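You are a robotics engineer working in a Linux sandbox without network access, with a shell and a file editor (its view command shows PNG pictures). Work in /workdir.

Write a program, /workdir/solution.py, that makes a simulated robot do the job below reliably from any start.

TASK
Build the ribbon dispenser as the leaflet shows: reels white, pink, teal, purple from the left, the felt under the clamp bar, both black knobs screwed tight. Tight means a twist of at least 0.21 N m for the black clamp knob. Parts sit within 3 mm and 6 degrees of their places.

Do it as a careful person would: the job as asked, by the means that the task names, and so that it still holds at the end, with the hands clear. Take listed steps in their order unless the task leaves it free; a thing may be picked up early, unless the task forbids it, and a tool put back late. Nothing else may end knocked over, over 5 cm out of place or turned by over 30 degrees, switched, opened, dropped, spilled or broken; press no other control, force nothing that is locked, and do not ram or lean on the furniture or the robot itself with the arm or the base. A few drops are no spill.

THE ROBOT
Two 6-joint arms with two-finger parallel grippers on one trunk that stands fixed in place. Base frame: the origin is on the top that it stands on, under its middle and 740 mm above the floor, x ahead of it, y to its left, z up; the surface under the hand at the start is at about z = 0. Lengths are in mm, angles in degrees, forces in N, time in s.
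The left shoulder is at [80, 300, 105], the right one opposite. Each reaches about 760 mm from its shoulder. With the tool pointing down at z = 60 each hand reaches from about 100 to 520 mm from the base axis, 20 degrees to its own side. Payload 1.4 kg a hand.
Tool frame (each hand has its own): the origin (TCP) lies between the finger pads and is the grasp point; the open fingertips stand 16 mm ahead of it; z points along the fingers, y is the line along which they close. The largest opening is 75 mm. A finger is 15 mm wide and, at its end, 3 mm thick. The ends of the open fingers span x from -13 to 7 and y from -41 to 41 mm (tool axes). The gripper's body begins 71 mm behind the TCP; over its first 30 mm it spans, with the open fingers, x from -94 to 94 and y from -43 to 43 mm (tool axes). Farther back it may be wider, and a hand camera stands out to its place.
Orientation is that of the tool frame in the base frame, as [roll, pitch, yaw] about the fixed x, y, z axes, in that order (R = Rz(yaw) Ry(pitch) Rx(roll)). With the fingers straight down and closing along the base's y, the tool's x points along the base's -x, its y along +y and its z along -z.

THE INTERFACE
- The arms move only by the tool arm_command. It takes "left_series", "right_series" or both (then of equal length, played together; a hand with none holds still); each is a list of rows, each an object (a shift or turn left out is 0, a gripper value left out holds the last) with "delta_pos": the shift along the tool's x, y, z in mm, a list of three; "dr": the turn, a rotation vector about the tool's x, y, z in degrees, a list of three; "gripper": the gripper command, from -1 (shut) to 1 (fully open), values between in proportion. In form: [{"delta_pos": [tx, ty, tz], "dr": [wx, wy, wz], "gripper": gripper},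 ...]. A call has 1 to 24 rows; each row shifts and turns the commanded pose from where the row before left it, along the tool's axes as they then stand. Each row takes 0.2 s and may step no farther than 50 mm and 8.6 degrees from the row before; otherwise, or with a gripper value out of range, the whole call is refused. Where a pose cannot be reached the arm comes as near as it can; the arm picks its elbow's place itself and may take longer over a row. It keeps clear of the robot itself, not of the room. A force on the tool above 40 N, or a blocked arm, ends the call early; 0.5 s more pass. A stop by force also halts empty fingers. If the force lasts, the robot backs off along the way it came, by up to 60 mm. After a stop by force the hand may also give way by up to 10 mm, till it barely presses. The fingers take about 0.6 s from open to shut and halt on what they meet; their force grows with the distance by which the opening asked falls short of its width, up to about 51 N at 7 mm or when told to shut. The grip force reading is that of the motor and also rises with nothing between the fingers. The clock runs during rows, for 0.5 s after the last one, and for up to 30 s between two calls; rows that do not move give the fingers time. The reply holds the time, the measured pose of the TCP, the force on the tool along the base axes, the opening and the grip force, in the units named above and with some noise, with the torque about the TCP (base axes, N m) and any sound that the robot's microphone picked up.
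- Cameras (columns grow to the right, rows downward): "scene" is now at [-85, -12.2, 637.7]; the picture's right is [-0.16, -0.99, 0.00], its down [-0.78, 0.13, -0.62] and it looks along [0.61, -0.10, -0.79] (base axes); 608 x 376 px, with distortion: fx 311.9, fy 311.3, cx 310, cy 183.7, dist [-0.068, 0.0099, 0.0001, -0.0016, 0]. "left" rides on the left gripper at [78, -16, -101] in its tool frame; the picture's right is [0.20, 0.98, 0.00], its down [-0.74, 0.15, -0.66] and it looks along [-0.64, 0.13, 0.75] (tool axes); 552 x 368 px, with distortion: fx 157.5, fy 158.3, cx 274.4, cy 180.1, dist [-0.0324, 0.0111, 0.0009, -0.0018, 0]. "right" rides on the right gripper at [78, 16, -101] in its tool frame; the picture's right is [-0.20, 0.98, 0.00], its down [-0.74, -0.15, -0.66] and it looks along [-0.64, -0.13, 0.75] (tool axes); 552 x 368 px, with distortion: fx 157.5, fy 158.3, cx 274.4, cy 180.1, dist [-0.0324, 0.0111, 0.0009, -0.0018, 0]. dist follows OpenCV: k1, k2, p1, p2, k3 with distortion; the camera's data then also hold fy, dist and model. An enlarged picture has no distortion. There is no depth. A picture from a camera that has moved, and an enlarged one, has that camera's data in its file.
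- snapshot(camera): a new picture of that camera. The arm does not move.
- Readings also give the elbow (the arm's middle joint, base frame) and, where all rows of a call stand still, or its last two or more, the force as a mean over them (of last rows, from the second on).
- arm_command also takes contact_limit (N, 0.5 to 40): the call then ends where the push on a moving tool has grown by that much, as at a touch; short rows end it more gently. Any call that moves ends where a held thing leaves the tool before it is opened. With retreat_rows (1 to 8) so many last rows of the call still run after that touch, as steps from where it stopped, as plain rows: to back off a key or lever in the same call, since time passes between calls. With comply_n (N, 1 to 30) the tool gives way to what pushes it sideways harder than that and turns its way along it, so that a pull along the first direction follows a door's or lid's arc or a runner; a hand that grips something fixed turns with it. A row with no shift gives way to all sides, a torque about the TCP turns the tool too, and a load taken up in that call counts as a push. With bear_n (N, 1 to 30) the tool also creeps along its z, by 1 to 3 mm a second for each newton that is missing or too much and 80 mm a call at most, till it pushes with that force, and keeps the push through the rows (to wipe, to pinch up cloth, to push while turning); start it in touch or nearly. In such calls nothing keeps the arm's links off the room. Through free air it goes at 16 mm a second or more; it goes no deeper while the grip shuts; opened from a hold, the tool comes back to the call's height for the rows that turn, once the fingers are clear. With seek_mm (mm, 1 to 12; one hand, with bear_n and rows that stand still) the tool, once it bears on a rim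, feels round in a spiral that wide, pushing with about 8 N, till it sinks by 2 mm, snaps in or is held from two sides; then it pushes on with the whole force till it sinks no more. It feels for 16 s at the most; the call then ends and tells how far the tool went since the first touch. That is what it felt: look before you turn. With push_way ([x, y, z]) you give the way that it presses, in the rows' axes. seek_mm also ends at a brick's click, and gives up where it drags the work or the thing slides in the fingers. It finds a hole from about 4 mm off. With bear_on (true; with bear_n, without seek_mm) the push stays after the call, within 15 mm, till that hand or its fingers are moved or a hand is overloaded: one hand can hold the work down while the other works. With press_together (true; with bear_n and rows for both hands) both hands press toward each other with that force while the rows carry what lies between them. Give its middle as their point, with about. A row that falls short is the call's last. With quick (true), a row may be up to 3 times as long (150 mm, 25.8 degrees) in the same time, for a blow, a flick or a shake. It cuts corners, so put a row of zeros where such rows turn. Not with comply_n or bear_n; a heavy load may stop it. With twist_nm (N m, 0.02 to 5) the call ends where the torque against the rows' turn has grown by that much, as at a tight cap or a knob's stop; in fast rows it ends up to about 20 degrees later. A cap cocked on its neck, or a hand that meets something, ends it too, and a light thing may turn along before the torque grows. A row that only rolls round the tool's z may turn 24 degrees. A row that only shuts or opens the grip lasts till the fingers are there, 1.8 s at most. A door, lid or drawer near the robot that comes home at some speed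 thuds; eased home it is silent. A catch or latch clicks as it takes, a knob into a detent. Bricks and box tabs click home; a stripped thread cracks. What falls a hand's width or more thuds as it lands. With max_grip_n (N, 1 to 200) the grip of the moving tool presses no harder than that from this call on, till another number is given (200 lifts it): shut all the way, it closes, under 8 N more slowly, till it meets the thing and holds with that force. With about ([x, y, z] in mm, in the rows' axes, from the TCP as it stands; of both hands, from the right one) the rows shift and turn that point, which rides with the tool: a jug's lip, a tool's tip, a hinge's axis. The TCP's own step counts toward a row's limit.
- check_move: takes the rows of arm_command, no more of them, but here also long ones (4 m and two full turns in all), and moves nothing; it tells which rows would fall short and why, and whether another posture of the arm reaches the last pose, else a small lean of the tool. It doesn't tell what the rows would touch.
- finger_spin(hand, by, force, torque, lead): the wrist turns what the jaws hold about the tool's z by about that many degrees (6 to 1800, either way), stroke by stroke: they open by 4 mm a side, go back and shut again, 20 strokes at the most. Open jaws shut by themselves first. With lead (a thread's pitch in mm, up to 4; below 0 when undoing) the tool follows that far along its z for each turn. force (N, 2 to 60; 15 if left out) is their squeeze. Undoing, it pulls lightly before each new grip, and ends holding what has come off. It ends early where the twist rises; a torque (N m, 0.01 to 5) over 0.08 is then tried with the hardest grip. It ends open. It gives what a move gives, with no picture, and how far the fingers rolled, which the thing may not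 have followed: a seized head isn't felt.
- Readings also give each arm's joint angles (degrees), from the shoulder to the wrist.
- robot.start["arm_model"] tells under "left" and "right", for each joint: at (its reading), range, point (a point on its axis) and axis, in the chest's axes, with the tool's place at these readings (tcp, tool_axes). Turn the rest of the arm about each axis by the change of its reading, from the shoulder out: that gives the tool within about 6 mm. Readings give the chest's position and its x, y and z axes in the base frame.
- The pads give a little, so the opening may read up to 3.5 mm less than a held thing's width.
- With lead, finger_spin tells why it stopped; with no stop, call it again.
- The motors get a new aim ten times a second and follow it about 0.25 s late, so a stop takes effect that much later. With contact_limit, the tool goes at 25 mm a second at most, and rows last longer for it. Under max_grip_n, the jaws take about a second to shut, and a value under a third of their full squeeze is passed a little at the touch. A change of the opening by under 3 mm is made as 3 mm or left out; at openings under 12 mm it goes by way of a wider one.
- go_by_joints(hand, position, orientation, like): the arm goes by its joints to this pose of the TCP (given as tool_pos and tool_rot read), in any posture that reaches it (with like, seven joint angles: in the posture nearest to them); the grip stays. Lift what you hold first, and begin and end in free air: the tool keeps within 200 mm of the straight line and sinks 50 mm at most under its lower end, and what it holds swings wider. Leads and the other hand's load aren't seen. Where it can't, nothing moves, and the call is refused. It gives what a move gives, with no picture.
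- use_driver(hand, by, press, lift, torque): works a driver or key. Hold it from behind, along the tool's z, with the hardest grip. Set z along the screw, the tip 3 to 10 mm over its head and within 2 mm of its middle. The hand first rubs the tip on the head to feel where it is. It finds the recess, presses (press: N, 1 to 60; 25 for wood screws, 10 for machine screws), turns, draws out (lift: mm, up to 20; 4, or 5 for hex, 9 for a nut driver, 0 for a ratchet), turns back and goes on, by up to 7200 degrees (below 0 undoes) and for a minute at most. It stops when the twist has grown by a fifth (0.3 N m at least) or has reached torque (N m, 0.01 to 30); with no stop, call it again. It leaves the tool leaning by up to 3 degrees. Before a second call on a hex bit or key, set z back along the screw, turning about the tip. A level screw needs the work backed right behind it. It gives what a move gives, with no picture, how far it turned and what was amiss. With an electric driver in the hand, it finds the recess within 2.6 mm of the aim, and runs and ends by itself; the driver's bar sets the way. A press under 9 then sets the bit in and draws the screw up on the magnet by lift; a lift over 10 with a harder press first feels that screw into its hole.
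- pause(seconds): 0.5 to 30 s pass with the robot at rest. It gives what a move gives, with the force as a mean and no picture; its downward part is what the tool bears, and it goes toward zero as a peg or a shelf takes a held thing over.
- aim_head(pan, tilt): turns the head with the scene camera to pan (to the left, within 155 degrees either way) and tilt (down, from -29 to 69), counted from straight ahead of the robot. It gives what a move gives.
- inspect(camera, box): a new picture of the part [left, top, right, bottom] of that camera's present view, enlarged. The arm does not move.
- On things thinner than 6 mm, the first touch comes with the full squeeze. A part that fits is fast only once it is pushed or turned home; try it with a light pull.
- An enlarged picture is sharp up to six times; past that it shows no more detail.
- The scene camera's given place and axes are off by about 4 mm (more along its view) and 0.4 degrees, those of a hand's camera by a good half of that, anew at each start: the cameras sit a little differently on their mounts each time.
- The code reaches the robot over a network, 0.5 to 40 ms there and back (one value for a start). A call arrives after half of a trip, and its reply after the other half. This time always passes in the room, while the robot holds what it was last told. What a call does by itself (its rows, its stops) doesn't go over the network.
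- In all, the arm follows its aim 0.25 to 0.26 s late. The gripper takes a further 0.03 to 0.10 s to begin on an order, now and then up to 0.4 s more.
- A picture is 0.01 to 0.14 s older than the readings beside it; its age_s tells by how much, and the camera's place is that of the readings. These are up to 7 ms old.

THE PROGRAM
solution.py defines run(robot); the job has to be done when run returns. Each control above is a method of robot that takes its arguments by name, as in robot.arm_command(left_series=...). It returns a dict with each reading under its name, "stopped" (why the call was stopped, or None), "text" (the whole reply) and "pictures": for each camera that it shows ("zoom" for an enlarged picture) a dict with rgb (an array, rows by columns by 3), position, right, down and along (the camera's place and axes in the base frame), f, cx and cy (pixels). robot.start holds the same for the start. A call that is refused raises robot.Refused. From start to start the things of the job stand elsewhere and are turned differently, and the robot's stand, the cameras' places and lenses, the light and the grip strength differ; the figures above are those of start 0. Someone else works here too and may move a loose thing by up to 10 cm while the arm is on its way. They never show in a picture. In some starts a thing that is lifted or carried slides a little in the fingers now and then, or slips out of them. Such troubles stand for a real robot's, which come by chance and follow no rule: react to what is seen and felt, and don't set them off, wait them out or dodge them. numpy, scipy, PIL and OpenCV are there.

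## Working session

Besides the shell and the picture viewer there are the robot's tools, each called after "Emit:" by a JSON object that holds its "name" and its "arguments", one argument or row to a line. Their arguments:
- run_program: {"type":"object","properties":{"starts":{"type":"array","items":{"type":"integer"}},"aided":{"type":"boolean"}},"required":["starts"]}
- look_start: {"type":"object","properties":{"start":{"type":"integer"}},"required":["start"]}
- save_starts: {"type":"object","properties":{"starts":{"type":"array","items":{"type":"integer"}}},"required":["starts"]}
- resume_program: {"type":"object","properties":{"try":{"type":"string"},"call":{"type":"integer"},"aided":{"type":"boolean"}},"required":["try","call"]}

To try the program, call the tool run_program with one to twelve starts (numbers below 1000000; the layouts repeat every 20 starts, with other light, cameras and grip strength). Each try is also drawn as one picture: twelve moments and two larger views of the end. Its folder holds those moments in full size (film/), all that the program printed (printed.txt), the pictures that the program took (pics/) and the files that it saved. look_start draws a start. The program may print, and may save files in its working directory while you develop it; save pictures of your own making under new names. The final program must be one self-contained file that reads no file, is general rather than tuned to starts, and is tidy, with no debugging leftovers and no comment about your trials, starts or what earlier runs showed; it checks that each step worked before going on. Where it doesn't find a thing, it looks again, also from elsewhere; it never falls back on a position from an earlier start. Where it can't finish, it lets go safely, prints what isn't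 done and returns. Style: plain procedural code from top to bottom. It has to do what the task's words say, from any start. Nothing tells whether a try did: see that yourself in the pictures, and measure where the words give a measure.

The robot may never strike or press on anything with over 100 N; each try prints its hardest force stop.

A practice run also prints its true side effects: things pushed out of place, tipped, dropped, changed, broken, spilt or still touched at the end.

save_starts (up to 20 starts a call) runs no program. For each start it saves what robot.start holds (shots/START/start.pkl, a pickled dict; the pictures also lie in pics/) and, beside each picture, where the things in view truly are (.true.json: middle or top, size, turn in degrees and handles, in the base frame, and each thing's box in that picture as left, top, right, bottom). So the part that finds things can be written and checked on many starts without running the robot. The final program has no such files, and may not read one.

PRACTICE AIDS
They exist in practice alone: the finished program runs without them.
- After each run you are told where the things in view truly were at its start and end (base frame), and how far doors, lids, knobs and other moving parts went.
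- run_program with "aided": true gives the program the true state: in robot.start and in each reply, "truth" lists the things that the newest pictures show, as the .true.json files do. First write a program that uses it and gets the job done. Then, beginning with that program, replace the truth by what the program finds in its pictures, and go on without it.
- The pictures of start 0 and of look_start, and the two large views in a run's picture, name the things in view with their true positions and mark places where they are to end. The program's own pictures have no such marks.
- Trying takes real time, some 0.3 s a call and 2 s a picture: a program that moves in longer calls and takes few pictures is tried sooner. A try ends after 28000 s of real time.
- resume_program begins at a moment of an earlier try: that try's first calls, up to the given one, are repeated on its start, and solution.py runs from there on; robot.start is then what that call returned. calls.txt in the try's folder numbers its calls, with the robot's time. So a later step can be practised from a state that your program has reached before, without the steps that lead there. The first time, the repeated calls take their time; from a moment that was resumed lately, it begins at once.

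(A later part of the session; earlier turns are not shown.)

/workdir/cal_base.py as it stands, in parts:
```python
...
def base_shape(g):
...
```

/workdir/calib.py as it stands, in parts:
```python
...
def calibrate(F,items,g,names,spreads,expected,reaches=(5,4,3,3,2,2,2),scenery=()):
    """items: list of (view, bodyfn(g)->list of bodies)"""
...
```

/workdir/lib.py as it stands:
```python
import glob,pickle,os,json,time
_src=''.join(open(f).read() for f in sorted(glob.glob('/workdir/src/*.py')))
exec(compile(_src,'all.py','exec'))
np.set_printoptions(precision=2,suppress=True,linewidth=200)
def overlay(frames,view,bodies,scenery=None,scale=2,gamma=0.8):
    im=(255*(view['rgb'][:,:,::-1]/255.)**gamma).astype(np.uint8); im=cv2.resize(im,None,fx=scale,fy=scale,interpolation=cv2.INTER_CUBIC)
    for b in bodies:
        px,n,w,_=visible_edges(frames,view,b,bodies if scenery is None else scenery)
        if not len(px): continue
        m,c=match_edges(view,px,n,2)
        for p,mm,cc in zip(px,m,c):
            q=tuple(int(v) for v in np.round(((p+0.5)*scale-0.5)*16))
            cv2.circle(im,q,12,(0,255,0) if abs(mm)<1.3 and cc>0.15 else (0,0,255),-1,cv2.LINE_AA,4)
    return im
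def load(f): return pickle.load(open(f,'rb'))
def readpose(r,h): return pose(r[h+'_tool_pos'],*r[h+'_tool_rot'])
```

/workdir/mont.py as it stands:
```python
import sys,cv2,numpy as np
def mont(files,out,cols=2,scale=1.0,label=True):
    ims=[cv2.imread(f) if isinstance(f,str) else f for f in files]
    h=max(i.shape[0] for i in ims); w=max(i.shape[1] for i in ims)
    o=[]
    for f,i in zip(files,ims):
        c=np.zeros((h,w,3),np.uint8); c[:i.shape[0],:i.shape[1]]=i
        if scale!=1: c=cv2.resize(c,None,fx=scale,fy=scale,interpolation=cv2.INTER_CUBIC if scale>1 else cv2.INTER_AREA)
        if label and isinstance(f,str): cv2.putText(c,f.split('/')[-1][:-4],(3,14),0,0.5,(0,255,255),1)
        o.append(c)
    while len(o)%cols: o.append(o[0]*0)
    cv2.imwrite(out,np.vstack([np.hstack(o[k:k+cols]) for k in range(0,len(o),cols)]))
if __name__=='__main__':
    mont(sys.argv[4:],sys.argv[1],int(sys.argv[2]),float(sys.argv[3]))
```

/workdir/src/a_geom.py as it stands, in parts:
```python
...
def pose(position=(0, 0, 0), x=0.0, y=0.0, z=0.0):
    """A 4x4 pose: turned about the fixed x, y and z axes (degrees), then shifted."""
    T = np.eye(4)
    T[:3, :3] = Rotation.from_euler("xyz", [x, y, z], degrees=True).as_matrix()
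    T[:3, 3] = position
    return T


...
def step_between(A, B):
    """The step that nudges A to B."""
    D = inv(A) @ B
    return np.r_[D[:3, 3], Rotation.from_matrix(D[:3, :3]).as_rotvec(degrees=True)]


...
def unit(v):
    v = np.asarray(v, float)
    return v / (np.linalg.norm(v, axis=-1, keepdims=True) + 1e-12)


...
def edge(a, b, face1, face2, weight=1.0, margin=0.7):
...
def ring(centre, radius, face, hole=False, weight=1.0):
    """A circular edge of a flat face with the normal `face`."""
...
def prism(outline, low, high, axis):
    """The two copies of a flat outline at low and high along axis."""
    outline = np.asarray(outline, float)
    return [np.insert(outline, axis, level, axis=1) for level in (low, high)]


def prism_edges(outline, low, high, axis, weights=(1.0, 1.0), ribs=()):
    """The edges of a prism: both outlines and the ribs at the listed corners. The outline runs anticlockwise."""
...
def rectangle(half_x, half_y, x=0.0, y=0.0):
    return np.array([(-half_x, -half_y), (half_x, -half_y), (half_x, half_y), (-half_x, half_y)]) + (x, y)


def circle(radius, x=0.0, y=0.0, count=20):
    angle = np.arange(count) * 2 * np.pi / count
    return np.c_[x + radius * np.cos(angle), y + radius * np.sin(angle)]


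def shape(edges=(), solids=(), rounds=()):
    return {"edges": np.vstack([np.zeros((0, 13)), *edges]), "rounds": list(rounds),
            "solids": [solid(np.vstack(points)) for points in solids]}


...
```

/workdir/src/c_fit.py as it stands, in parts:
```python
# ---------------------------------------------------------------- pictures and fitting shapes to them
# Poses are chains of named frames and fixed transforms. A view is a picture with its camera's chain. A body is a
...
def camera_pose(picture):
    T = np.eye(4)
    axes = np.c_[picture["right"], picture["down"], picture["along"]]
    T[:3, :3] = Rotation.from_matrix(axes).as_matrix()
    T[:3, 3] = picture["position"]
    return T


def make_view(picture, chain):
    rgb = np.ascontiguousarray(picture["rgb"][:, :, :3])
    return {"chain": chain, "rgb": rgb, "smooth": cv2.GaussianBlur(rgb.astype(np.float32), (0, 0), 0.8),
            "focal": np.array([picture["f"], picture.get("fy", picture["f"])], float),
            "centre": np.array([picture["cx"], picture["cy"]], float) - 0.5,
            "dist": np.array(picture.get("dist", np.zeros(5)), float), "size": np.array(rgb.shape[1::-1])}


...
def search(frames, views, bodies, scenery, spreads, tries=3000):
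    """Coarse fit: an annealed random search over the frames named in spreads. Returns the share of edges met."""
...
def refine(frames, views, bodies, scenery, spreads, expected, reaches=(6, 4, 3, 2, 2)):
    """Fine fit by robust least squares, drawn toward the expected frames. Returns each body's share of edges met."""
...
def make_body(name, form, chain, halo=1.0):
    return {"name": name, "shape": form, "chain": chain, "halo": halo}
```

```bash
cd /workdir; d=$(ls -d runs/* | tail -1); ls -d runs/*; ls -l --time-style=full-iso runs/00[78]*/s.png runs/00[78]*/side.png; python3 mont.py pics/m.png 3 1.0 $d/f_*.png $d/side*.png $d/k00.png
```

```text
runs/002_start1
runs/003_start0
runs/004_start0
runs/005_start0
runs/006_start0
runs/007_start0
runs/007_start1
-rw-r--r-- 1 agent agent 296545 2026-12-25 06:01:32.348481495 +0000 runs/007_start0/s.png
-rw-r--r-- 1 agent agent 236253 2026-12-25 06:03:17.928485948 +0000 runs/007_start0/side.png
-rw-r--r-- 1 agent agent 281269 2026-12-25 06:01:33.004481522 +0000 runs/007_start1/s.png
-rw-r--r-- 1 agent agent 251957 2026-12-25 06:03:17.384485925 +0000 runs/007_start1/side.png
```

View /workdir/pics/m.png

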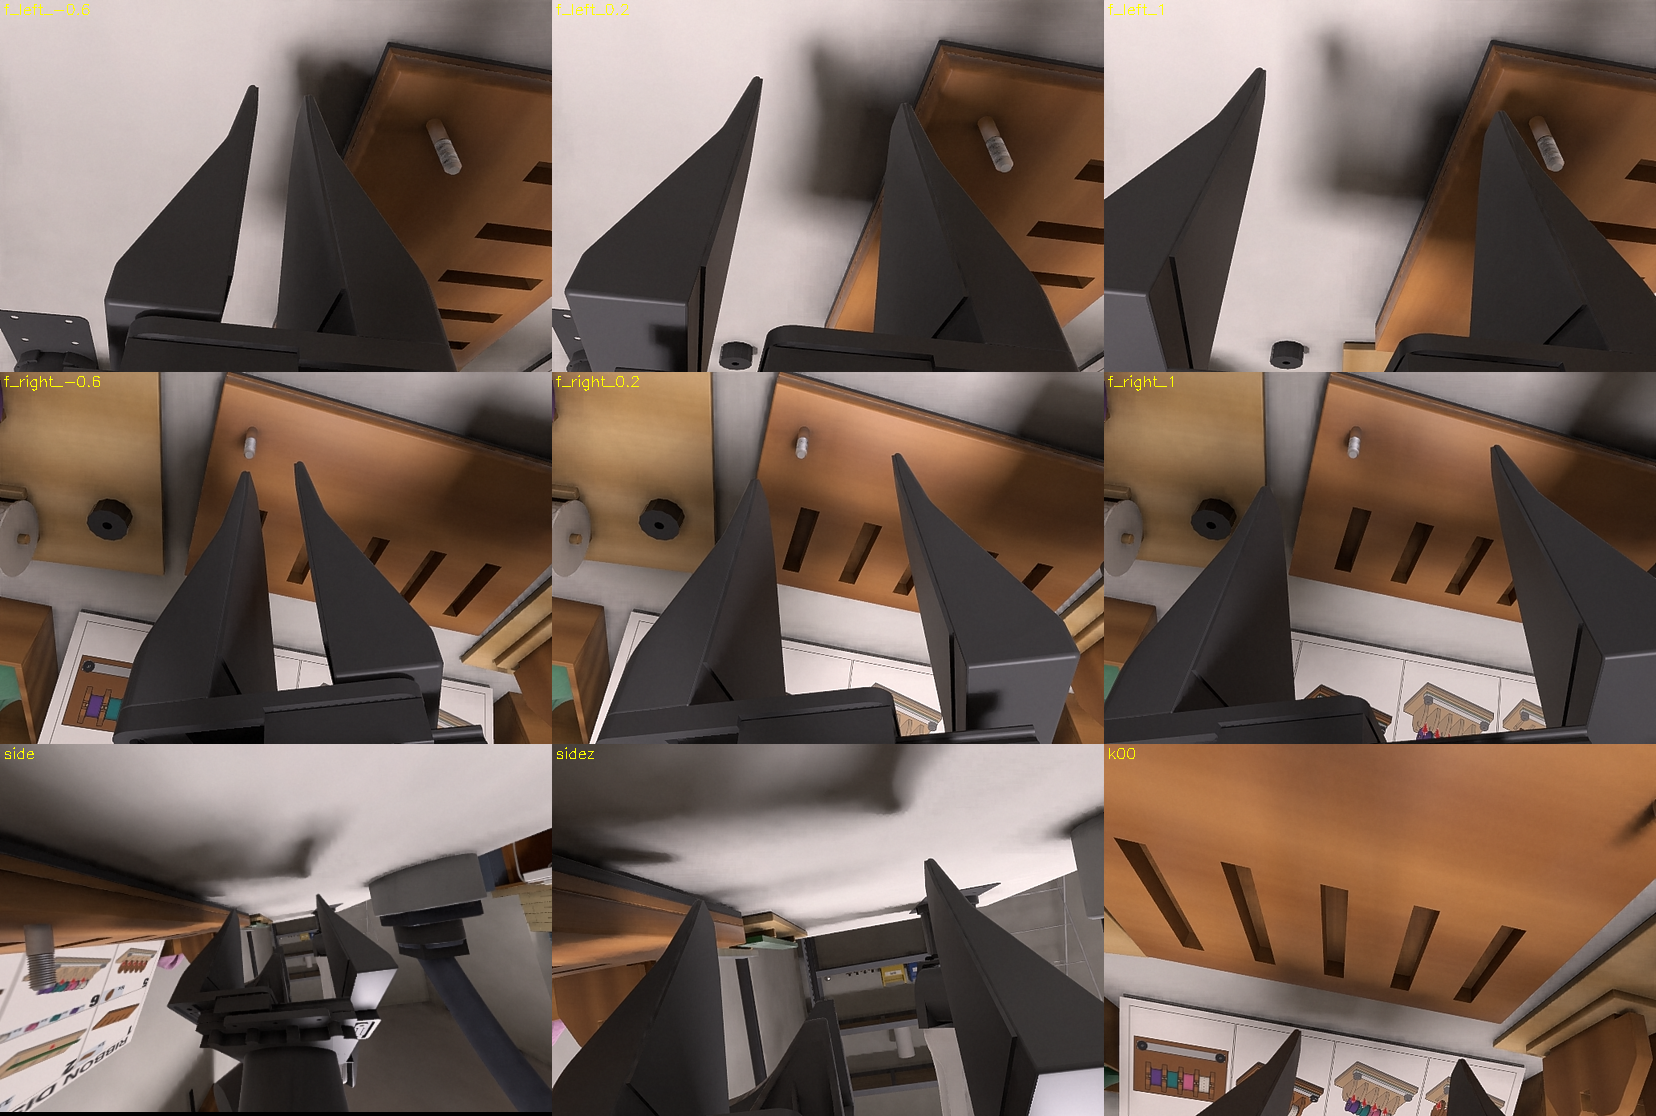

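```bash
cd /workdir; cat > an1.py <<'EOF'
from lib import *
import sys
from cal_base import base_shape
g=dict(top=24,hx=77.15,hy=124.65,sl=60.6,sw=12.6,sx=29.8,pitch=43.4,tx=-54.2,ty=104,tr=3,tz=50,tt=2)
B=[make_body('base',base_shape(g),['base'])]
for d in sys.argv[1:]:
  F={'base':pose((314,-60,0))}
  G=pose((340,-20,100))@pose(y=-30)@np.diag([-1.,1,-1,1])
  for f in sorted(glob.glob(d+'/[km]*.pkl')):
    p=load(f); H=readpose(p['read'],'left'); F['h']=H
    vs=[make_view(p,['h',inv(H)@camera_pose(p)])]
    sp={'h':np.array([5,5,5,3,3,3.])}
    s=search(F,vs,B,[],sp); q=refine(F,vs,B,[],sp,{'h':H})
    w=lambda A,B:np.r_[B[:3,3]-A[:3,3],Rotation.from_matrix(B[:3,:3]@A[:3,:3].T).as_rotvec(degrees=True)]
    print(f[-7:-4],round(s,2),round(q[0]['base'],2),'read-cmd',w(G,H) if '/k' in f else '','true-read',w(H,F['h']))
EOF
python3 an1.py runs/007_start0 runs/007_start1
```

```text
k00 0.87 0.99 read-cmd [-1.2   0.    4.2  -0.52 -0.4  -0.2 ] true-read [-1.95  3.42 -6.27  0.85  1.68 -1.38]
k01 0.84 0.99 read-cmd [ 0.9   1.1  -2.6   0.26  0.3  -0.05] true-read [-0.19  5.15 -7.    0.98  1.85 -1.11]
k02 0.85 0.99 read-cmd [ 0.5   0.8   0.1  -0.35 -0.1  -0.1 ] true-read [-0.21  5.13 -6.45  0.88  1.73 -1.12]
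k03 0.85 1.0 read-cmd [ 0.1  -2.1  -3.6   0.17  0.1  -0.1 ] true-read [-1.97  3.44 -7.19  0.97  1.77 -1.36]
k04 0.87 1.0 read-cmd [ 1.8   1.   -5.3   0.43  0.4  -0.05] true-read [-0.14  5.21 -6.95  0.96  1.79 -1.08]
k05 0.9 1.0 read-cmd [ 0.1  -1.9   3.3  -0.43 -0.3  -0.05] true-read [-2.    3.32 -6.53  0.87  1.74 -1.37]
k06 0.84 1.0 read-cmd [ 1.    0.1   1.4  -0.35 -0.3  -0.2 ] true-read [-0.12  5.   -6.35  0.89  1.72 -1.14]
k07 0.83 1.0 read-cmd [-0.2  -1.3  -2.4   0.43 -0.   -0.05] true-read [-1.8   3.34 -6.95  0.95  1.77 -1.31]
k08 0.82 1.0 read-cmd [ 0.3  -0.1  -2.9   0.09  0.6   0.05] true-read [-0.44  4.89 -7.04  0.92  1.8  -1.05]
k09 0.87 1.0 read-cmd [-1.   -1.1   2.   -0.17 -0.4  -0.  ] true-read [-1.81  3.5  -6.48  0.91  1.68 -1.43]
k10 0.85 1.0 read-cmd [ 0.5  -1.   -0.4   0.17 -0.   -0.2 ] true-read [-1.7   3.4  -6.86  0.95  1.75 -1.43]
k11 0.84 0.99 read-cmd [-1.1   0.3  -0.4   0.09 -0.   -0.05] true-read [-0.48  5.06 -7.19  0.87  1.75 -1.08]
k12 0.86 1.0 read-cmd [-0.2  -0.3   0.1  -0.09 -0.   -0.05] true-read [-1.2   3.9  -6.79  0.9   1.74 -1.26]
k13 0.85 0.99 read-cmd [-0.3   1.1   0.    0.09 -0.    0.05] true-read [-0.93  4.44 -6.45  0.9   1.74 -1.2 ]
k14 0.86 0.99 read-cmd [-0.6   1.4   0.   -0.17 -0.    0.2 ] true-read [-0.63  4.7  -6.38  0.89  1.74 -1.15]
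k15 0.85 0.99 read-cmd [ 0.4   0.6  -2.1   0.17  0.1  -0.  ] true-read [-1.36  3.85 -6.77  0.92  1.74 -1.29]
k16 0.84 1.0 read-cmd [ 0.3  1.4 -0.4 -0.   0.   0.2] true-read [-0.69  4.61 -6.67  0.9   1.74 -1.14]
k17 0.87 0.99 read-cmd [-0.7   1.1   0.5  -0.17 -0.1  -0.1 ] true-read [-1.57  3.93 -6.59  0.9   1.75 -1.27]
k18 0.83 0.98 read-cmd [-0.7   1.9   0.7  -0.09 -0.   -0.05] true-read [-1.42  4.05 -7.03  0.96  1.77 -1.25]
k19 0.85 0.99 read-cmd [-1.4  1.2  1.  -0.  -0.  -0.1] true-read [-1.45  3.58 -6.75  0.92  1.75 -1.35]
k20 0.85 0.98 read-cmd [-0.1   1.9  -0.3   0.26  0.1   0.05] true-read [-0.62  4.63 -6.66  0.89  1.76 -1.12]
k21 0.83 0.98 read-cmd [-1.5   1.3  -0.1  -0.17 -0.1  -0.1 ] true-read [-1.26  4.   -6.8   0.93  1.73 -1.28]
k22 0.86 0.97 read-cmd [-1.8   2.2   0.1   0.09  0.1   0.05] true-read [-1.39  4.01 -6.47  0.9   1.76 -1.25]
k23 0.85 0.98 read-cmd [-0.7   2.3   0.9  -0.17 -0.1   0.1 ] true-read [-1.6   3.97 -6.67  0.91  1.76 -1.28]
/m0 0.84 1.0 read-cmd  true-read [ 1.34  5.85 -9.72  1.6   1.68 -1.18]
/m1 0.88 0.99 read-cmd  true-read [-1.92  3.31 -6.06  0.57  1.63 -1.42]
/m2 0.73 0.87 read-cmd  true-read [ 0.37  5.61 -6.35  0.56  1.68 -0.4 ]
/m3 0.76 0.9 read-cmd  true-read [-2.22  5.01 -6.55  0.77  1.32 -1.16]
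/m4 0.58 0.75 read-cmd  true-read [-1.48  3.62 -3.75 -0.01  1.77 -0.52]
/m5 0.67 0.87 read-cmd  true-read [-1.93  5.72 -5.16  0.46  2.04 -0.45]
/m6 0.61 0.72 read-cmd  true-read [-0.27  3.64 -3.12 -0.2   1.36 -0.66]
k00 0.92 1.0 read-cmd [-1.1  -0.8   2.6  -0.35 -0.3  -0.1 ] true-read [-6.16 -7.08 -0.24 -0.53 -0.67 -1.65]
k01 0.9 1.0 read-cmd [ 1.    0.2  -2.2   0.35  0.4  -0.1 ] true-read [-4.37 -5.51 -1.65 -0.33 -0.5  -1.4 ]
k02 0.89 1.0 read-cmd [-0.2   0.8   1.3  -0.17  0.   -0.1 ] true-read [-4.26 -5.29 -0.35 -0.5  -0.63 -1.38]
k03 0.91 1.0 read-cmd [-1.9  -2.1  -2.1   0.43  0.3  -0.15] true-read [-5.87 -7.21 -1.25 -0.42 -0.57 -1.66]
k04 0.89 1.0 read-cmd [ 0.    1.2  -4.5   0.61  0.5  -0.05] true-read [-4.41 -5.76 -1.15 -0.41 -0.56 -1.43]
k05 0.91 1.0 read-cmd [-0.8  -1.9   3.4  -0.26 -0.2  -0.15] true-read [-5.95 -7.28 -0.59 -0.49 -0.64 -1.66]
k06 0.93 1.0 read-cmd [ 1.6   1.5   1.7  -0.35 -0.2  -0.  ] true-read [-5.   -6.58 -0.42 -0.63 -0.76 -1.55]
k07 0.92 1.0 read-cmd [-0.4  -1.6  -1.4   0.35 -0.1  -0.1 ] true-read [-5.86 -7.38 -1.33 -0.3  -0.63 -1.6 ]
k08 0.9 1.0 read-cmd [ 0.3   0.9  -3.3   0.52  0.6  -0.  ] true-read [-4.73 -5.99 -1.18 -0.44 -0.55 -1.48]
k09 0.9 1.0 read-cmd [-1.   -0.2   1.8  -0.43 -0.3  -0.15] true-read [-6.17 -7.44 -0.56 -0.46 -0.69 -1.68]
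k10 0.9 1.0 read-cmd [ 0.   -1.6  -1.5   0.17  0.1  -0.1 ] true-read [-5.11 -6.82 -0.87 -0.45 -0.6  -1.62]
k11 0.91 1.0 read-cmd [ 0.    0.9  -2.5   0.17  0.1  -0.  ] true-read [-5.51 -6.61 -0.88 -0.44 -0.63 -1.56]
k12 0.89 1.0 read-cmd [-0.9 -0.1  0.9 -0.  -0.1 -0. ] true-read [-5.27 -6.66 -0.89 -0.46 -0.61 -1.56]
k13 0.9 1.0 read-cmd [-0.4   0.4   0.2   0.09 -0.   -0.05] true-read [-5.04 -6.42 -0.84 -0.48 -0.62 -1.5 ]
k14 0.9 1.0 read-cmd [-0.5   0.9  -0.5   0.09 -0.1   0.05] true-read [-4.62 -5.98 -0.94 -0.48 -0.62 -1.45]
k15 0.9 1.0 read-cmd [-0.9   0.4  -1.    0.09  0.1  -0.05] true-read [-5.08 -6.65 -0.9  -0.46 -0.62 -1.56]
k16 0.89 1.0 read-cmd [-0.9  1.2  0.   0.   0.1  0. ] true-read [-4.22 -5.55 -0.85 -0.47 -0.62 -1.4 ]
k17 0.91 1.0 read-cmd [-2.   -0.9   1.2  -0.35  0.   -0.4 ] true-read [-4.82 -6.35 -0.9  -0.43 -0.6  -1.51]
k18 0.89 1.0 read-cmd [-0.8   1.1   0.9  -0.09 -0.1  -0.15] true-read [-4.49 -5.78 -0.68 -0.46 -0.61 -1.43]
k19 0.9 1.0 read-cmd [-1.7   1.5  -0.5   0.17  0.2  -0.1 ] true-read [-4.91 -6.5  -0.8  -0.46 -0.6  -1.54]
k20 0.86 1.0 read-cmd [-1.5   1.6  -0.9   0.17  0.1   0.1 ] true-read [-4.57 -5.66 -0.66 -0.45 -0.62 -1.43]
k21 0.91 1.0 read-cmd [-2.2   1.8  -0.4  -0.09  0.   -0.15] true-read [-4.82 -6.13 -0.83 -0.47 -0.61 -1.49]
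k22 0.89 1.0 read-cmd [-1.8   1.8  -0.4   0.17  0.    0.1 ] true-read [-5.   -6.26 -0.91 -0.48 -0.61 -1.52]
k23 0.92 1.0 read-cmd [-1.6   1.9   0.5   0.09 -0.   -0.05] true-read [-5.14 -6.53 -0.62 -0.47 -0.59 -1.56]
/m0 0.89 1.0 read-cmd  true-read [-6.16 -5.91 -2.2  -0.1  -0.29 -1.39]
/m1 0.83 0.99 read-cmd  true-read [-4.9  -6.69  0.13 -0.53 -0.92 -1.7 ]
/m2 0.69 0.88 read-cmd  true-read [-3.75 -6.2  -3.98 -1.8  -0.51 -1.29]
/m3 0.73 0.92 read-cmd  true-read [-5.59 -6.47 -2.03 -1.53 -1.05 -1.68]
/m4 0.58 0.7 read-cmd  true-read [-4.4  -7.67 -1.72 -1.7  -0.74 -1.8 ]
/m5 0.74 0.89 read-cmd  true-read [-4.87 -6.1  -2.57 -1.85 -0.17 -1.29]
/m6 0.63 0.76 read-cmd  true-read [-3.36 -6.31 -2.27 -1.44 -1.26 -1.74]
```

```bash
cd /workdir; cat > fin.py <<'EOF'
from lib import *
def tri(h,side,obs):
    A=[];b=[]
    for g,uv in zip((-0.6,0.2,1),obs):
        if uv is None: continue
        p=load(f'runs/007_start1/f_{h}_{g}.pkl'); H=readpose(p['read'],h); C=inv(H)@camera_pose(p); v=make_view(p,[])
        d=unit(C[:3,:3]@np.r_[(np.array(uv)-v['centre'])/v['focal'],1]); o=C[:3,3]-(0,side*p['read'][h+'_gripper_width']/2,0)
        M=np.eye(3)-np.outer(d,d); A.append(M); b.append(M@o)
    return np.linalg.lstsq(np.vstack(A),np.concatenate(b),rcond=None)[0]
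for n,o in dict(tip=[(252,87),(206,78),(155,69)],kink=[(229,137),(172,128),(111,119)],outer=[(117,264),(31,252),None],root=[(105,299),(14,290),None],inroot=[None,(136,303),(44,294)],slit=[(231,277),(151,267),(68,257)]).items(): print('L-',n,tri('left',-1,o))
for n,o in dict(tip=[(307,96),(354,104),(398,112)],slit=[(343,290),(413,297),(475,305)],outer=[(422,264),(487,282),None],kink=[(325,140),(380,150),(428,158)]).items(): print('L+',n,tri('left',1,o))
for n,o in dict(tip=[(299,91),(346,82),(392,74)],kink=[(325,140),(380,129),(440,122)],outer=[(434,259),(514,247),None],root=[(443,290),(527,280),None],inroot=[(335,303),(417,294),(500,285)]).items(): print('R+',n,tri('right',1,o))
for h in ('left','right'):
    p=load(f'runs/007_start1/f_{h}_1.pkl'); print(inv(readpose(p['read'],h))@camera_pose(p))
ims=[]
for f in ('f_left_0.2','f_left_1','f_right_1'):
    im=cv2.imread(f'runs/007_start1/{f}.png'); 
    for x in ((90,290) if 'left' in f else (60,)):
        pass
im=cv2.imread('runs/007_start1/f_left_0.2.png')[50:330,0:552]
im=cv2.resize((255*(im/255.)**.45).astype(np.uint8),None,fx=3,fy=3,interpolation=cv2.INTER_CUBIC); cv2.imwrite('pics/m.png',im)
EOF
python3 fin.py
```

```text
L- tip [ 6.09 -0.61 14.02]
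L- kink [  6.85  -6.01 -13.79]
L- outer [  7.34 -23.54 -55.61]
L- root [  5.25 -24.07 -61.76]
L- inroot [  7.21  -3.4  -62.92]
L- slit [  6.36  -2.45 -54.98]
L+ tip [ 8.48  1.27 10.27]
L+ slit [  3.05   6.56 -52.91]
L+ outer [ 11.83  20.04 -51.81]
L+ kink [  9.44   4.75 -12.04]
R+ tip [ 1.42  1.15 18.74]
R+ kink [  3.94   6.98 -11.16]
R+ outer [  3.51  24.35 -51.28]
R+ root [  1.68  24.48 -57.07]
R+ inroot [  2.02   4.53 -57.62]
[[   0.2    -0.74   -0.64   78.07]
 [   0.98    0.15    0.13  -16.68]
 [  -0.     -0.66    0.75 -101.5 ]
 [   0.      0.      0.      1.  ]]
[[  -0.2    -0.74   -0.64   77.77]
 [   0.98   -0.15   -0.13   15.54]
 [  -0.     -0.66    0.75 -100.55]
 [   0.      0.      0.      1.  ]]
```

View /workdir/pics/m.png

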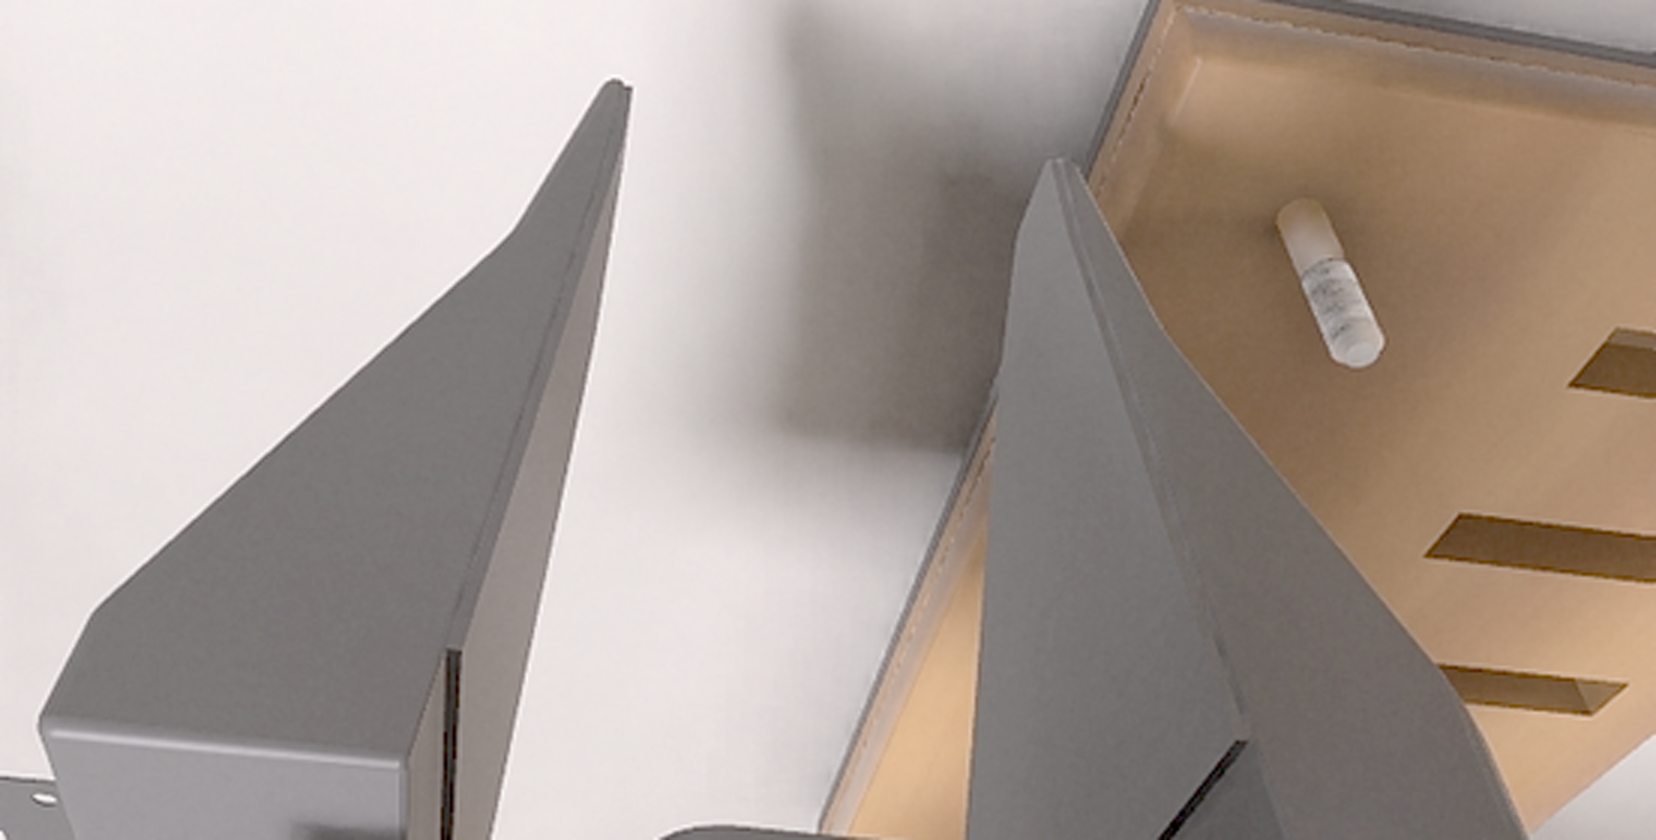

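```bash
cd /workdir; cat > fin2.py <<'EOF'
from calib import *
from mont import mont
g=dict(x0=5.5,y0=2.8,x1=5.5,y1=6.5,x2=5.5,y2=24,x3=-12,y3=.5,x4=-70,y4=3,zr=-60,xr=4)
def fing(g,s):
    m=np.array([1,s,1.]);n=(1,0,0)
    E=[edge(m*(g['x0'],g['y0'],13),m*(g['x1'],g['y1'],-11),n,n),edge(m*(g['x1'],g['y1']+1.3,-15.5),m*(g['x2'],g['y2']-1.3,-50.5),n,n)]
    if 'far' in g:
        n=(0,-s,0); E+=[edge(m*(g['x3'],g['y3'],g['z3']),m*(g['x4'],g['y4'],g['z4']),n,n)]
    return shape(E)
def bodies(g,w): return [make_body(f'f{s}',fing(g,s),[pose((0,s*w/2,0))]) for s in (-1,1)]
F={};items=[];sp={};VV=[]
def add(name,ps,ws,Hs):
    M=inv(Hs[0])@camera_pose(ps[0]); F[name]=M; sp[name]=np.array([1.5,1.5,2.5,.25,.25,.25])
    vs=[make_view(p,[name]) for p in ps]; E={name:M}
    search(F,vs[-1:],bodies(g,ws[-1]),[],{name:sp[name]}); q=refine(F,vs[-1:],bodies(g,ws[-1]),[],{name:sp[name]},E)
    for v,w in zip(vs,ws): items.append((v,lambda g,w=w:bodies(g,w)))
    return M
EX={}
for st in (0,1):
  for h in ('left','right'):
    ps=[load(f'runs/007_start{st}/f_{h}_{a}.pkl') for a in (1,-0.6,0.2)]
    EX[f'{h}{st}']=add(f'{h}{st}',ps,[p['read'][h+'_gripper_width'] for p in ps],[readpose(p['read'],h) for p in ps])
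for st in range(2,20):
  d=load(f'shots/{st}/start.pkl')
  for h in ('left','right'):
    EX[f'{h}{st}']=add(f'{h}{st}',[d['pictures'][h]],[d[h+'_gripper_width']],[readpose(d,h)])
for k in range(2): calibrate(F,items,g,['x0','y0','x1','y1','x2','y2'],sp,EX)
D=np.array([step_between(EX[k],F[k]) for k in F]); print(D[:4],D.mean(0),D.std(0))
print(np.array([EX[k][:3,3] for k in F]).std(0))
def bp(st,h,a,uv,s,y):
    p=load(f'runs/007_start{st}/f_{h}_{a}.pkl'); v=make_view(p,[]); C=F[f'{h}{st}']; w=p['read'][h+'_gripper_width']
    d=C[:3,:3]@np.r_[(np.array(uv)-v['centre'])/v['focal'],1]
    z=0
    for i in range(5):
        X=C[:3,3]+d*(s*(w/2+y(z))-C[1,3])/d[1]; z=X[2]
    return X
for uv in [(1048,161),(1016,235),(1000,372),(985,470),(968,838),(1240,740),(1065,175)]: print(bp(1,'left',0.2,(uv[0]/3-.33,uv[1]/3-.33+50),1,lambda z:0.3+0.04*(16-z)))
mont([overlay(F,v,fn(g),scale=1) for v,fn in items[:6]],'pics/m.png',3)
pickle.dump((F,EX),open('cal_mount.pkl','wb'))
EOF
python3 fin2.py
```

```text
x0=5.94(0.47) y0=3.12(0.24) x1=6.42(0.34) y1=7.21(0.18) x2=6.16(0.40) y2=24.63(0.29) rms 0.28
x0=5.96(0.47) y0=3.12(0.24) x1=6.44(0.34) y1=7.21(0.18) x2=6.18(0.40) y2=24.63(0.29) rms 0.28
[[-1.14  0.13  0.21 -0.07 -0.18 -0.22]
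 [ 0.84 -0.17  1.39  0.08  0.13  0.03]
 [-1.   -0.25 -0.22 -0.13 -0.09 -0.06]
 [-0.32 -0.19 -6.57  0.13 -0.    0.05]] [-0.17 -0.05 -0.19  0.01 -0.01  0.  ] [1.12 1.29 1.77 0.07 0.08 0.05]
[ 0.46 16.15  0.6 ]
[ 5.15 22.79 15.01]
[-5.98 22.75 15.93]
[-17.59  23.19   5.08]
[-26.85  23.46  -1.75]
[-48.87  24.78 -34.82]
[  7.45  25.61 -55.58]
[ 7.54 23.03  9.09]
```

```bash
cd /workdir; cat > cal4.py <<'EOF'
from calib import *
from mont import mont
def reel(g):
    y=np.array([0,1.,0]);E=[];R=[];S=[]
    for s in (-1,1):
        E+=[ring(s*g['w']*y,g['R'],s*y),ring(s*g['wi']*y,g['R'],-s*y),ring(s*g['a']*y,g['ra']-.3,s*y)]
        R+=[(s*(g['w']+.3)*y,s*(g['a']-.5)*y,g['ra'],1)]
        S+=[prism(circle(g['R'],count=32),s*g['wi'],s*g['w'],1)]
    R+=[(-10*y,10*y,g['r'],1)]; S+=[prism(circle(g['r'],count=32),-g['wi'],g['wi'],1)]
    return shape(E,S,R)
def knob(g):
    z=np.array([0,0,1.])
    return shape([ring(g['h']*z,g['kr'],z),ring(0*z,g['kr'],-z,weight=.5),ring(g['h']*z,g['hr'],z,True)],[prism(circle(g['kr'],count=32),0,g['h'],2)],[(0*z,g['h']*z,g['kr'],1)])
def board_shape(hx,hy,z0,z1,x=0): return shape(prism_edges(rectangle(hx,hy,x),z0,z1,2,(0,0.5)),[prism(rectangle(hx,hy,x),z0,z1,2)])
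g=dict(w=14,wi=12,R=26,r=23.5,ra=4,a=20.5,h=13,kr=13.7,hr=3)
F={'tray':pose((334,-342,0),z=2),'pu':pose((283,-324,34),z=2),'pi':pose((287,-414,34),z=2),'wh':pose((383,-320,34),z=2),'te':pose((387,-410,34),z=2),'kn':pose((314,-262,8))}
fn=lambda g:[make_body('tray',board_shape(100,125,0,8),['tray']),make_body('kn',knob(g),['kn'])]+[make_body(n,reel(g),[n]) for n in ('pu','pi','wh','te')]
B=fn(g);V={}
for grp in (['006_start0/b_r1','006_start0/b_r1x','006_start0/b_r1y','006_start0/b_r1z'],['006_start0/b_r2','006_start0/b_r2y','006_start0/b_r2z']):
    ps=[load(f'runs/{n}.pkl') for n in grp]; name=grp[0]; cam=ps[0]['cam']
    H=readpose(ps[0]['read'],cam)
    F[name]=H; vs=[make_view(p,[name,inv(H)@camera_pose(p)]) for p in ps]; V[name]=vs
    sp={name:np.array([5,5,5,3,3,3.])}
    s=search(F,vs[:1],B,B,sp); refine(F,vs[:1],B,B,sp,{name:H}); q=refine(F,vs,B,B,sp,{name:H})
    print(name,round(s,2),q[0],step_between(H,F[name]))
sp={k:np.array([5,5,5,3,3,3.]) for k in V}
for k in ('pu','pi','wh','te'): sp[k]=np.array([.4,.4,.1,.01,.01,.5])
sp['kn']=np.array([.4,.4,.1,.01,.01,.01])
items=[(v,fn) for vs in V.values() for v in vs]
E=dict(F)
for k in range(2): calibrate(F,items,g,[k for k in g if k!='R'],sp,E)
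mont([overlay(F,v,fn(g),scale=1) for vs in V.values() for v in vs[1:]],'pics/m.png',3)
F,V=load('cal_rack.pkl')
def upright(g):
    half=[(g['t'],0),(g['t'],g['z1']),(g['b'],g['z1']),(g['b'],g['z2']),(g['x3'],78),(g['x4'],78),(g['n'],g['z5']),(g['n'],g['z6'])]
    o=half+[(-x,z) for x,z in half[::-1]]
    S=[prism([(-g['t'],0),(g['t'],0),(g['t'],g['z1']),(-g['t'],g['z1'])],-6,6,1),prism([(-g['b'],g['z1']),(g['b'],g['z1']),(g['b'],g['z2']),(33,g['z6']),(-33,g['z6']),(-g['b'],g['z2'])],-6,6,1)]+[prism([(s*x,z) for x,z in half[3:]],-6,6,1) for s in (-1,1)]
    return shape(prism_edges(o,-g['th'],g['th'],1,(1,1),range(16)),S)
g=dict(t=30,z1=14,b=40,z2=46,x3=22,x4=9.2,n=4.2,z5=72,z6=57,th=6)
for k in range(5): F[f'u{k}']=pose((385.5+(k-2)*.25,244-46*(k-2),8),z=.3)
blk=make_body('blk',shape([],[prism(rectangle(50,115,55),0,16,2)]),['rack'],0)
fn=lambda g:[make_body(f'u{k}',upright(g),[f'u{k}']) for k in range(5)]
sp={f'u{k}':np.array([1.5,.5,.1,.3,.01,.3]) for k in range(5)}; sp.update({k:np.array([.3,.3,.3,.1,.1,.1]) for k in V})
items=[(v,fn) for vs in V.values() for v in vs]; E=dict(F)
for k in range(2): calibrate(F,items,g,list(g),sp,E,scenery=[blk])
EOF
python3 cal4.py
```

```text
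006_start0/b_r1 0.54 {'tray': np.float64(0.5896923499589964), 'kn': np.float64(0.6843023903105703), 'pu': np.float64(0.6208634812391112), 'pi': np.float64(0.64591319646552), 'wh': np.float64(0.36280271436500605), 'te': np.float64(0.3998115763915425)} [-1.27  4.33  2.41 -0.16  1.4   3.61]
006_start0/b_r2 0.58 {'tray': np.float64(0.6303821757805731), 'kn': np.float64(0.8352271452507649), 'pu': np.float64(0.7002841191374387), 'pi': np.float64(0.6881821699504066), 'wh': np.float64(0.7232489862903676), 'te': np.float64(0.6225089247078679)} [-2.94  0.36  3.64  1.25  1.5   2.51]
w=14.33(0.04) wi=12.68(0.07) r=23.39(0.07) ra=3.27(0.11) a=19.88(0.16) h=14.48(0.76) kr=13.51(0.09) hr=3.26(0.09) rms 0.43
w=14.33(0.04) wi=12.69(0.07) r=23.39(0.07) ra=3.29(0.11) a=19.98(0.15) h=14.60(0.76) kr=13.50(0.09) hr=3.25(0.09) rms 0.43
t=29.95(0.54) z1=13.18(0.37) b=39.64(0.13) z2=45.57(0.41) x3=21.71(0.22) x4=8.79(0.27) n=4.13(0.14) z5=70.53(0.49) z6=56.30(0.44) th=5.79(0.08) rms 0.36
t=29.95(0.54) z1=13.14(0.37) b=39.64(0.13) z2=45.54(0.41) x3=21.71(0.22) x4=8.78(0.27) n=4.13(0.14) z5=70.45(0.49) z6=56.26(0.44) th=5.78(0.08) rms 0.36
```

View /workdir/pics/m.png

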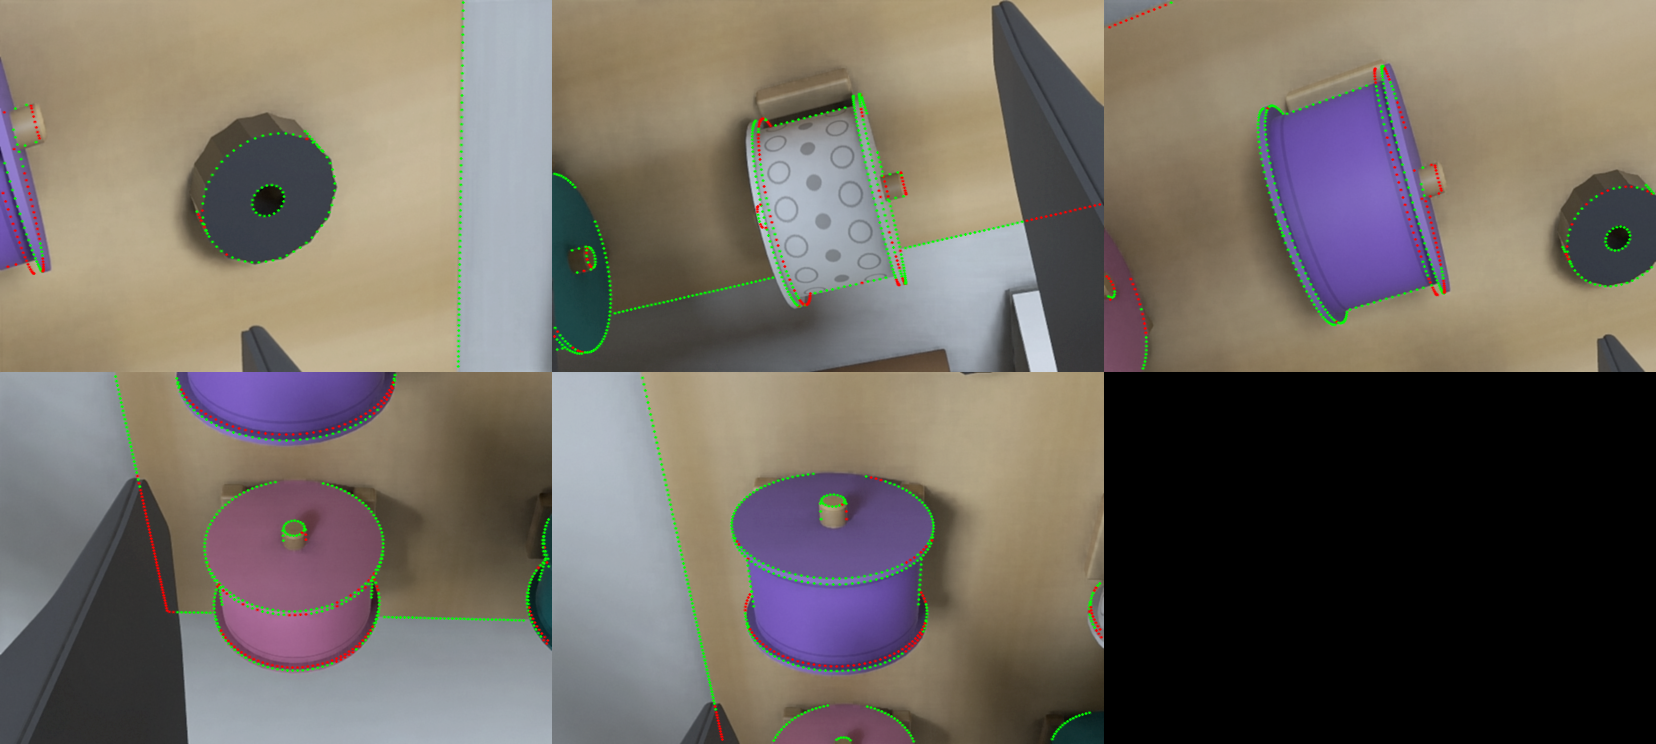

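```bash
cd /workdir; sed -i "s/g=dict(w=14,wi=12,R=26,r=23.5,ra=4,a=20.5/g=dict(w=15,wi=13,R=26,r=23.5,ra=3.5,a=20.5/; s/board_shape(100,125,0,8),\['tray'\])/board_shape(100,125,0,8),['tray'],-0.5)/" cal4.py; python3 cal4.py | cut -c1-250
```

```text
006_start0/b_r1 0.56 {'tray': np.float64(0.7794147397150898), 'kn': np.float64(0.6939247543606343), 'pu': np.float64(0.6952949727971983), 'pi': np.float64(0.8615563337708118), 'wh': np.float64(0.6469453181628064), 'te': np.float64(0.6958304707235042)
006_start0/b_r2 0.63 {'tray': np.float64(0.6817676613981574), 'kn': np.float64(0.7062007673621552), 'pu': np.float64(0.8132301514641956), 'pi': np.float64(0.7844735626711625), 'wh': np.float64(0.8197089009181332), 'te': np.float64(0.7878106058225854)
w=15.11(0.04) wi=13.52(0.04) r=23.38(0.06) ra=3.33(0.11) a=20.53(0.13) h=13.36(0.47) kr=13.59(0.09) hr=3.27(0.09) rms 0.33
w=15.11(0.04) wi=13.52(0.04) r=23.38(0.06) ra=3.35(0.11) a=20.52(0.13) h=13.37(0.47) kr=13.59(0.09) hr=3.27(0.09) rms 0.33
t=29.95(0.54) z1=13.18(0.37) b=39.64(0.13) z2=45.57(0.41) x3=21.71(0.22) x4=8.79(0.27) n=4.13(0.14) z5=70.53(0.49) z6=56.30(0.44) th=5.79(0.08) rms 0.36
t=29.95(0.54) z1=13.14(0.37) b=39.64(0.13) z2=45.54(0.41) x3=21.71(0.22) x4=8.78(0.27) n=4.13(0.14) z5=70.45(0.49) z6=56.26(0.44) th=5.78(0.08) rms 0.36
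```

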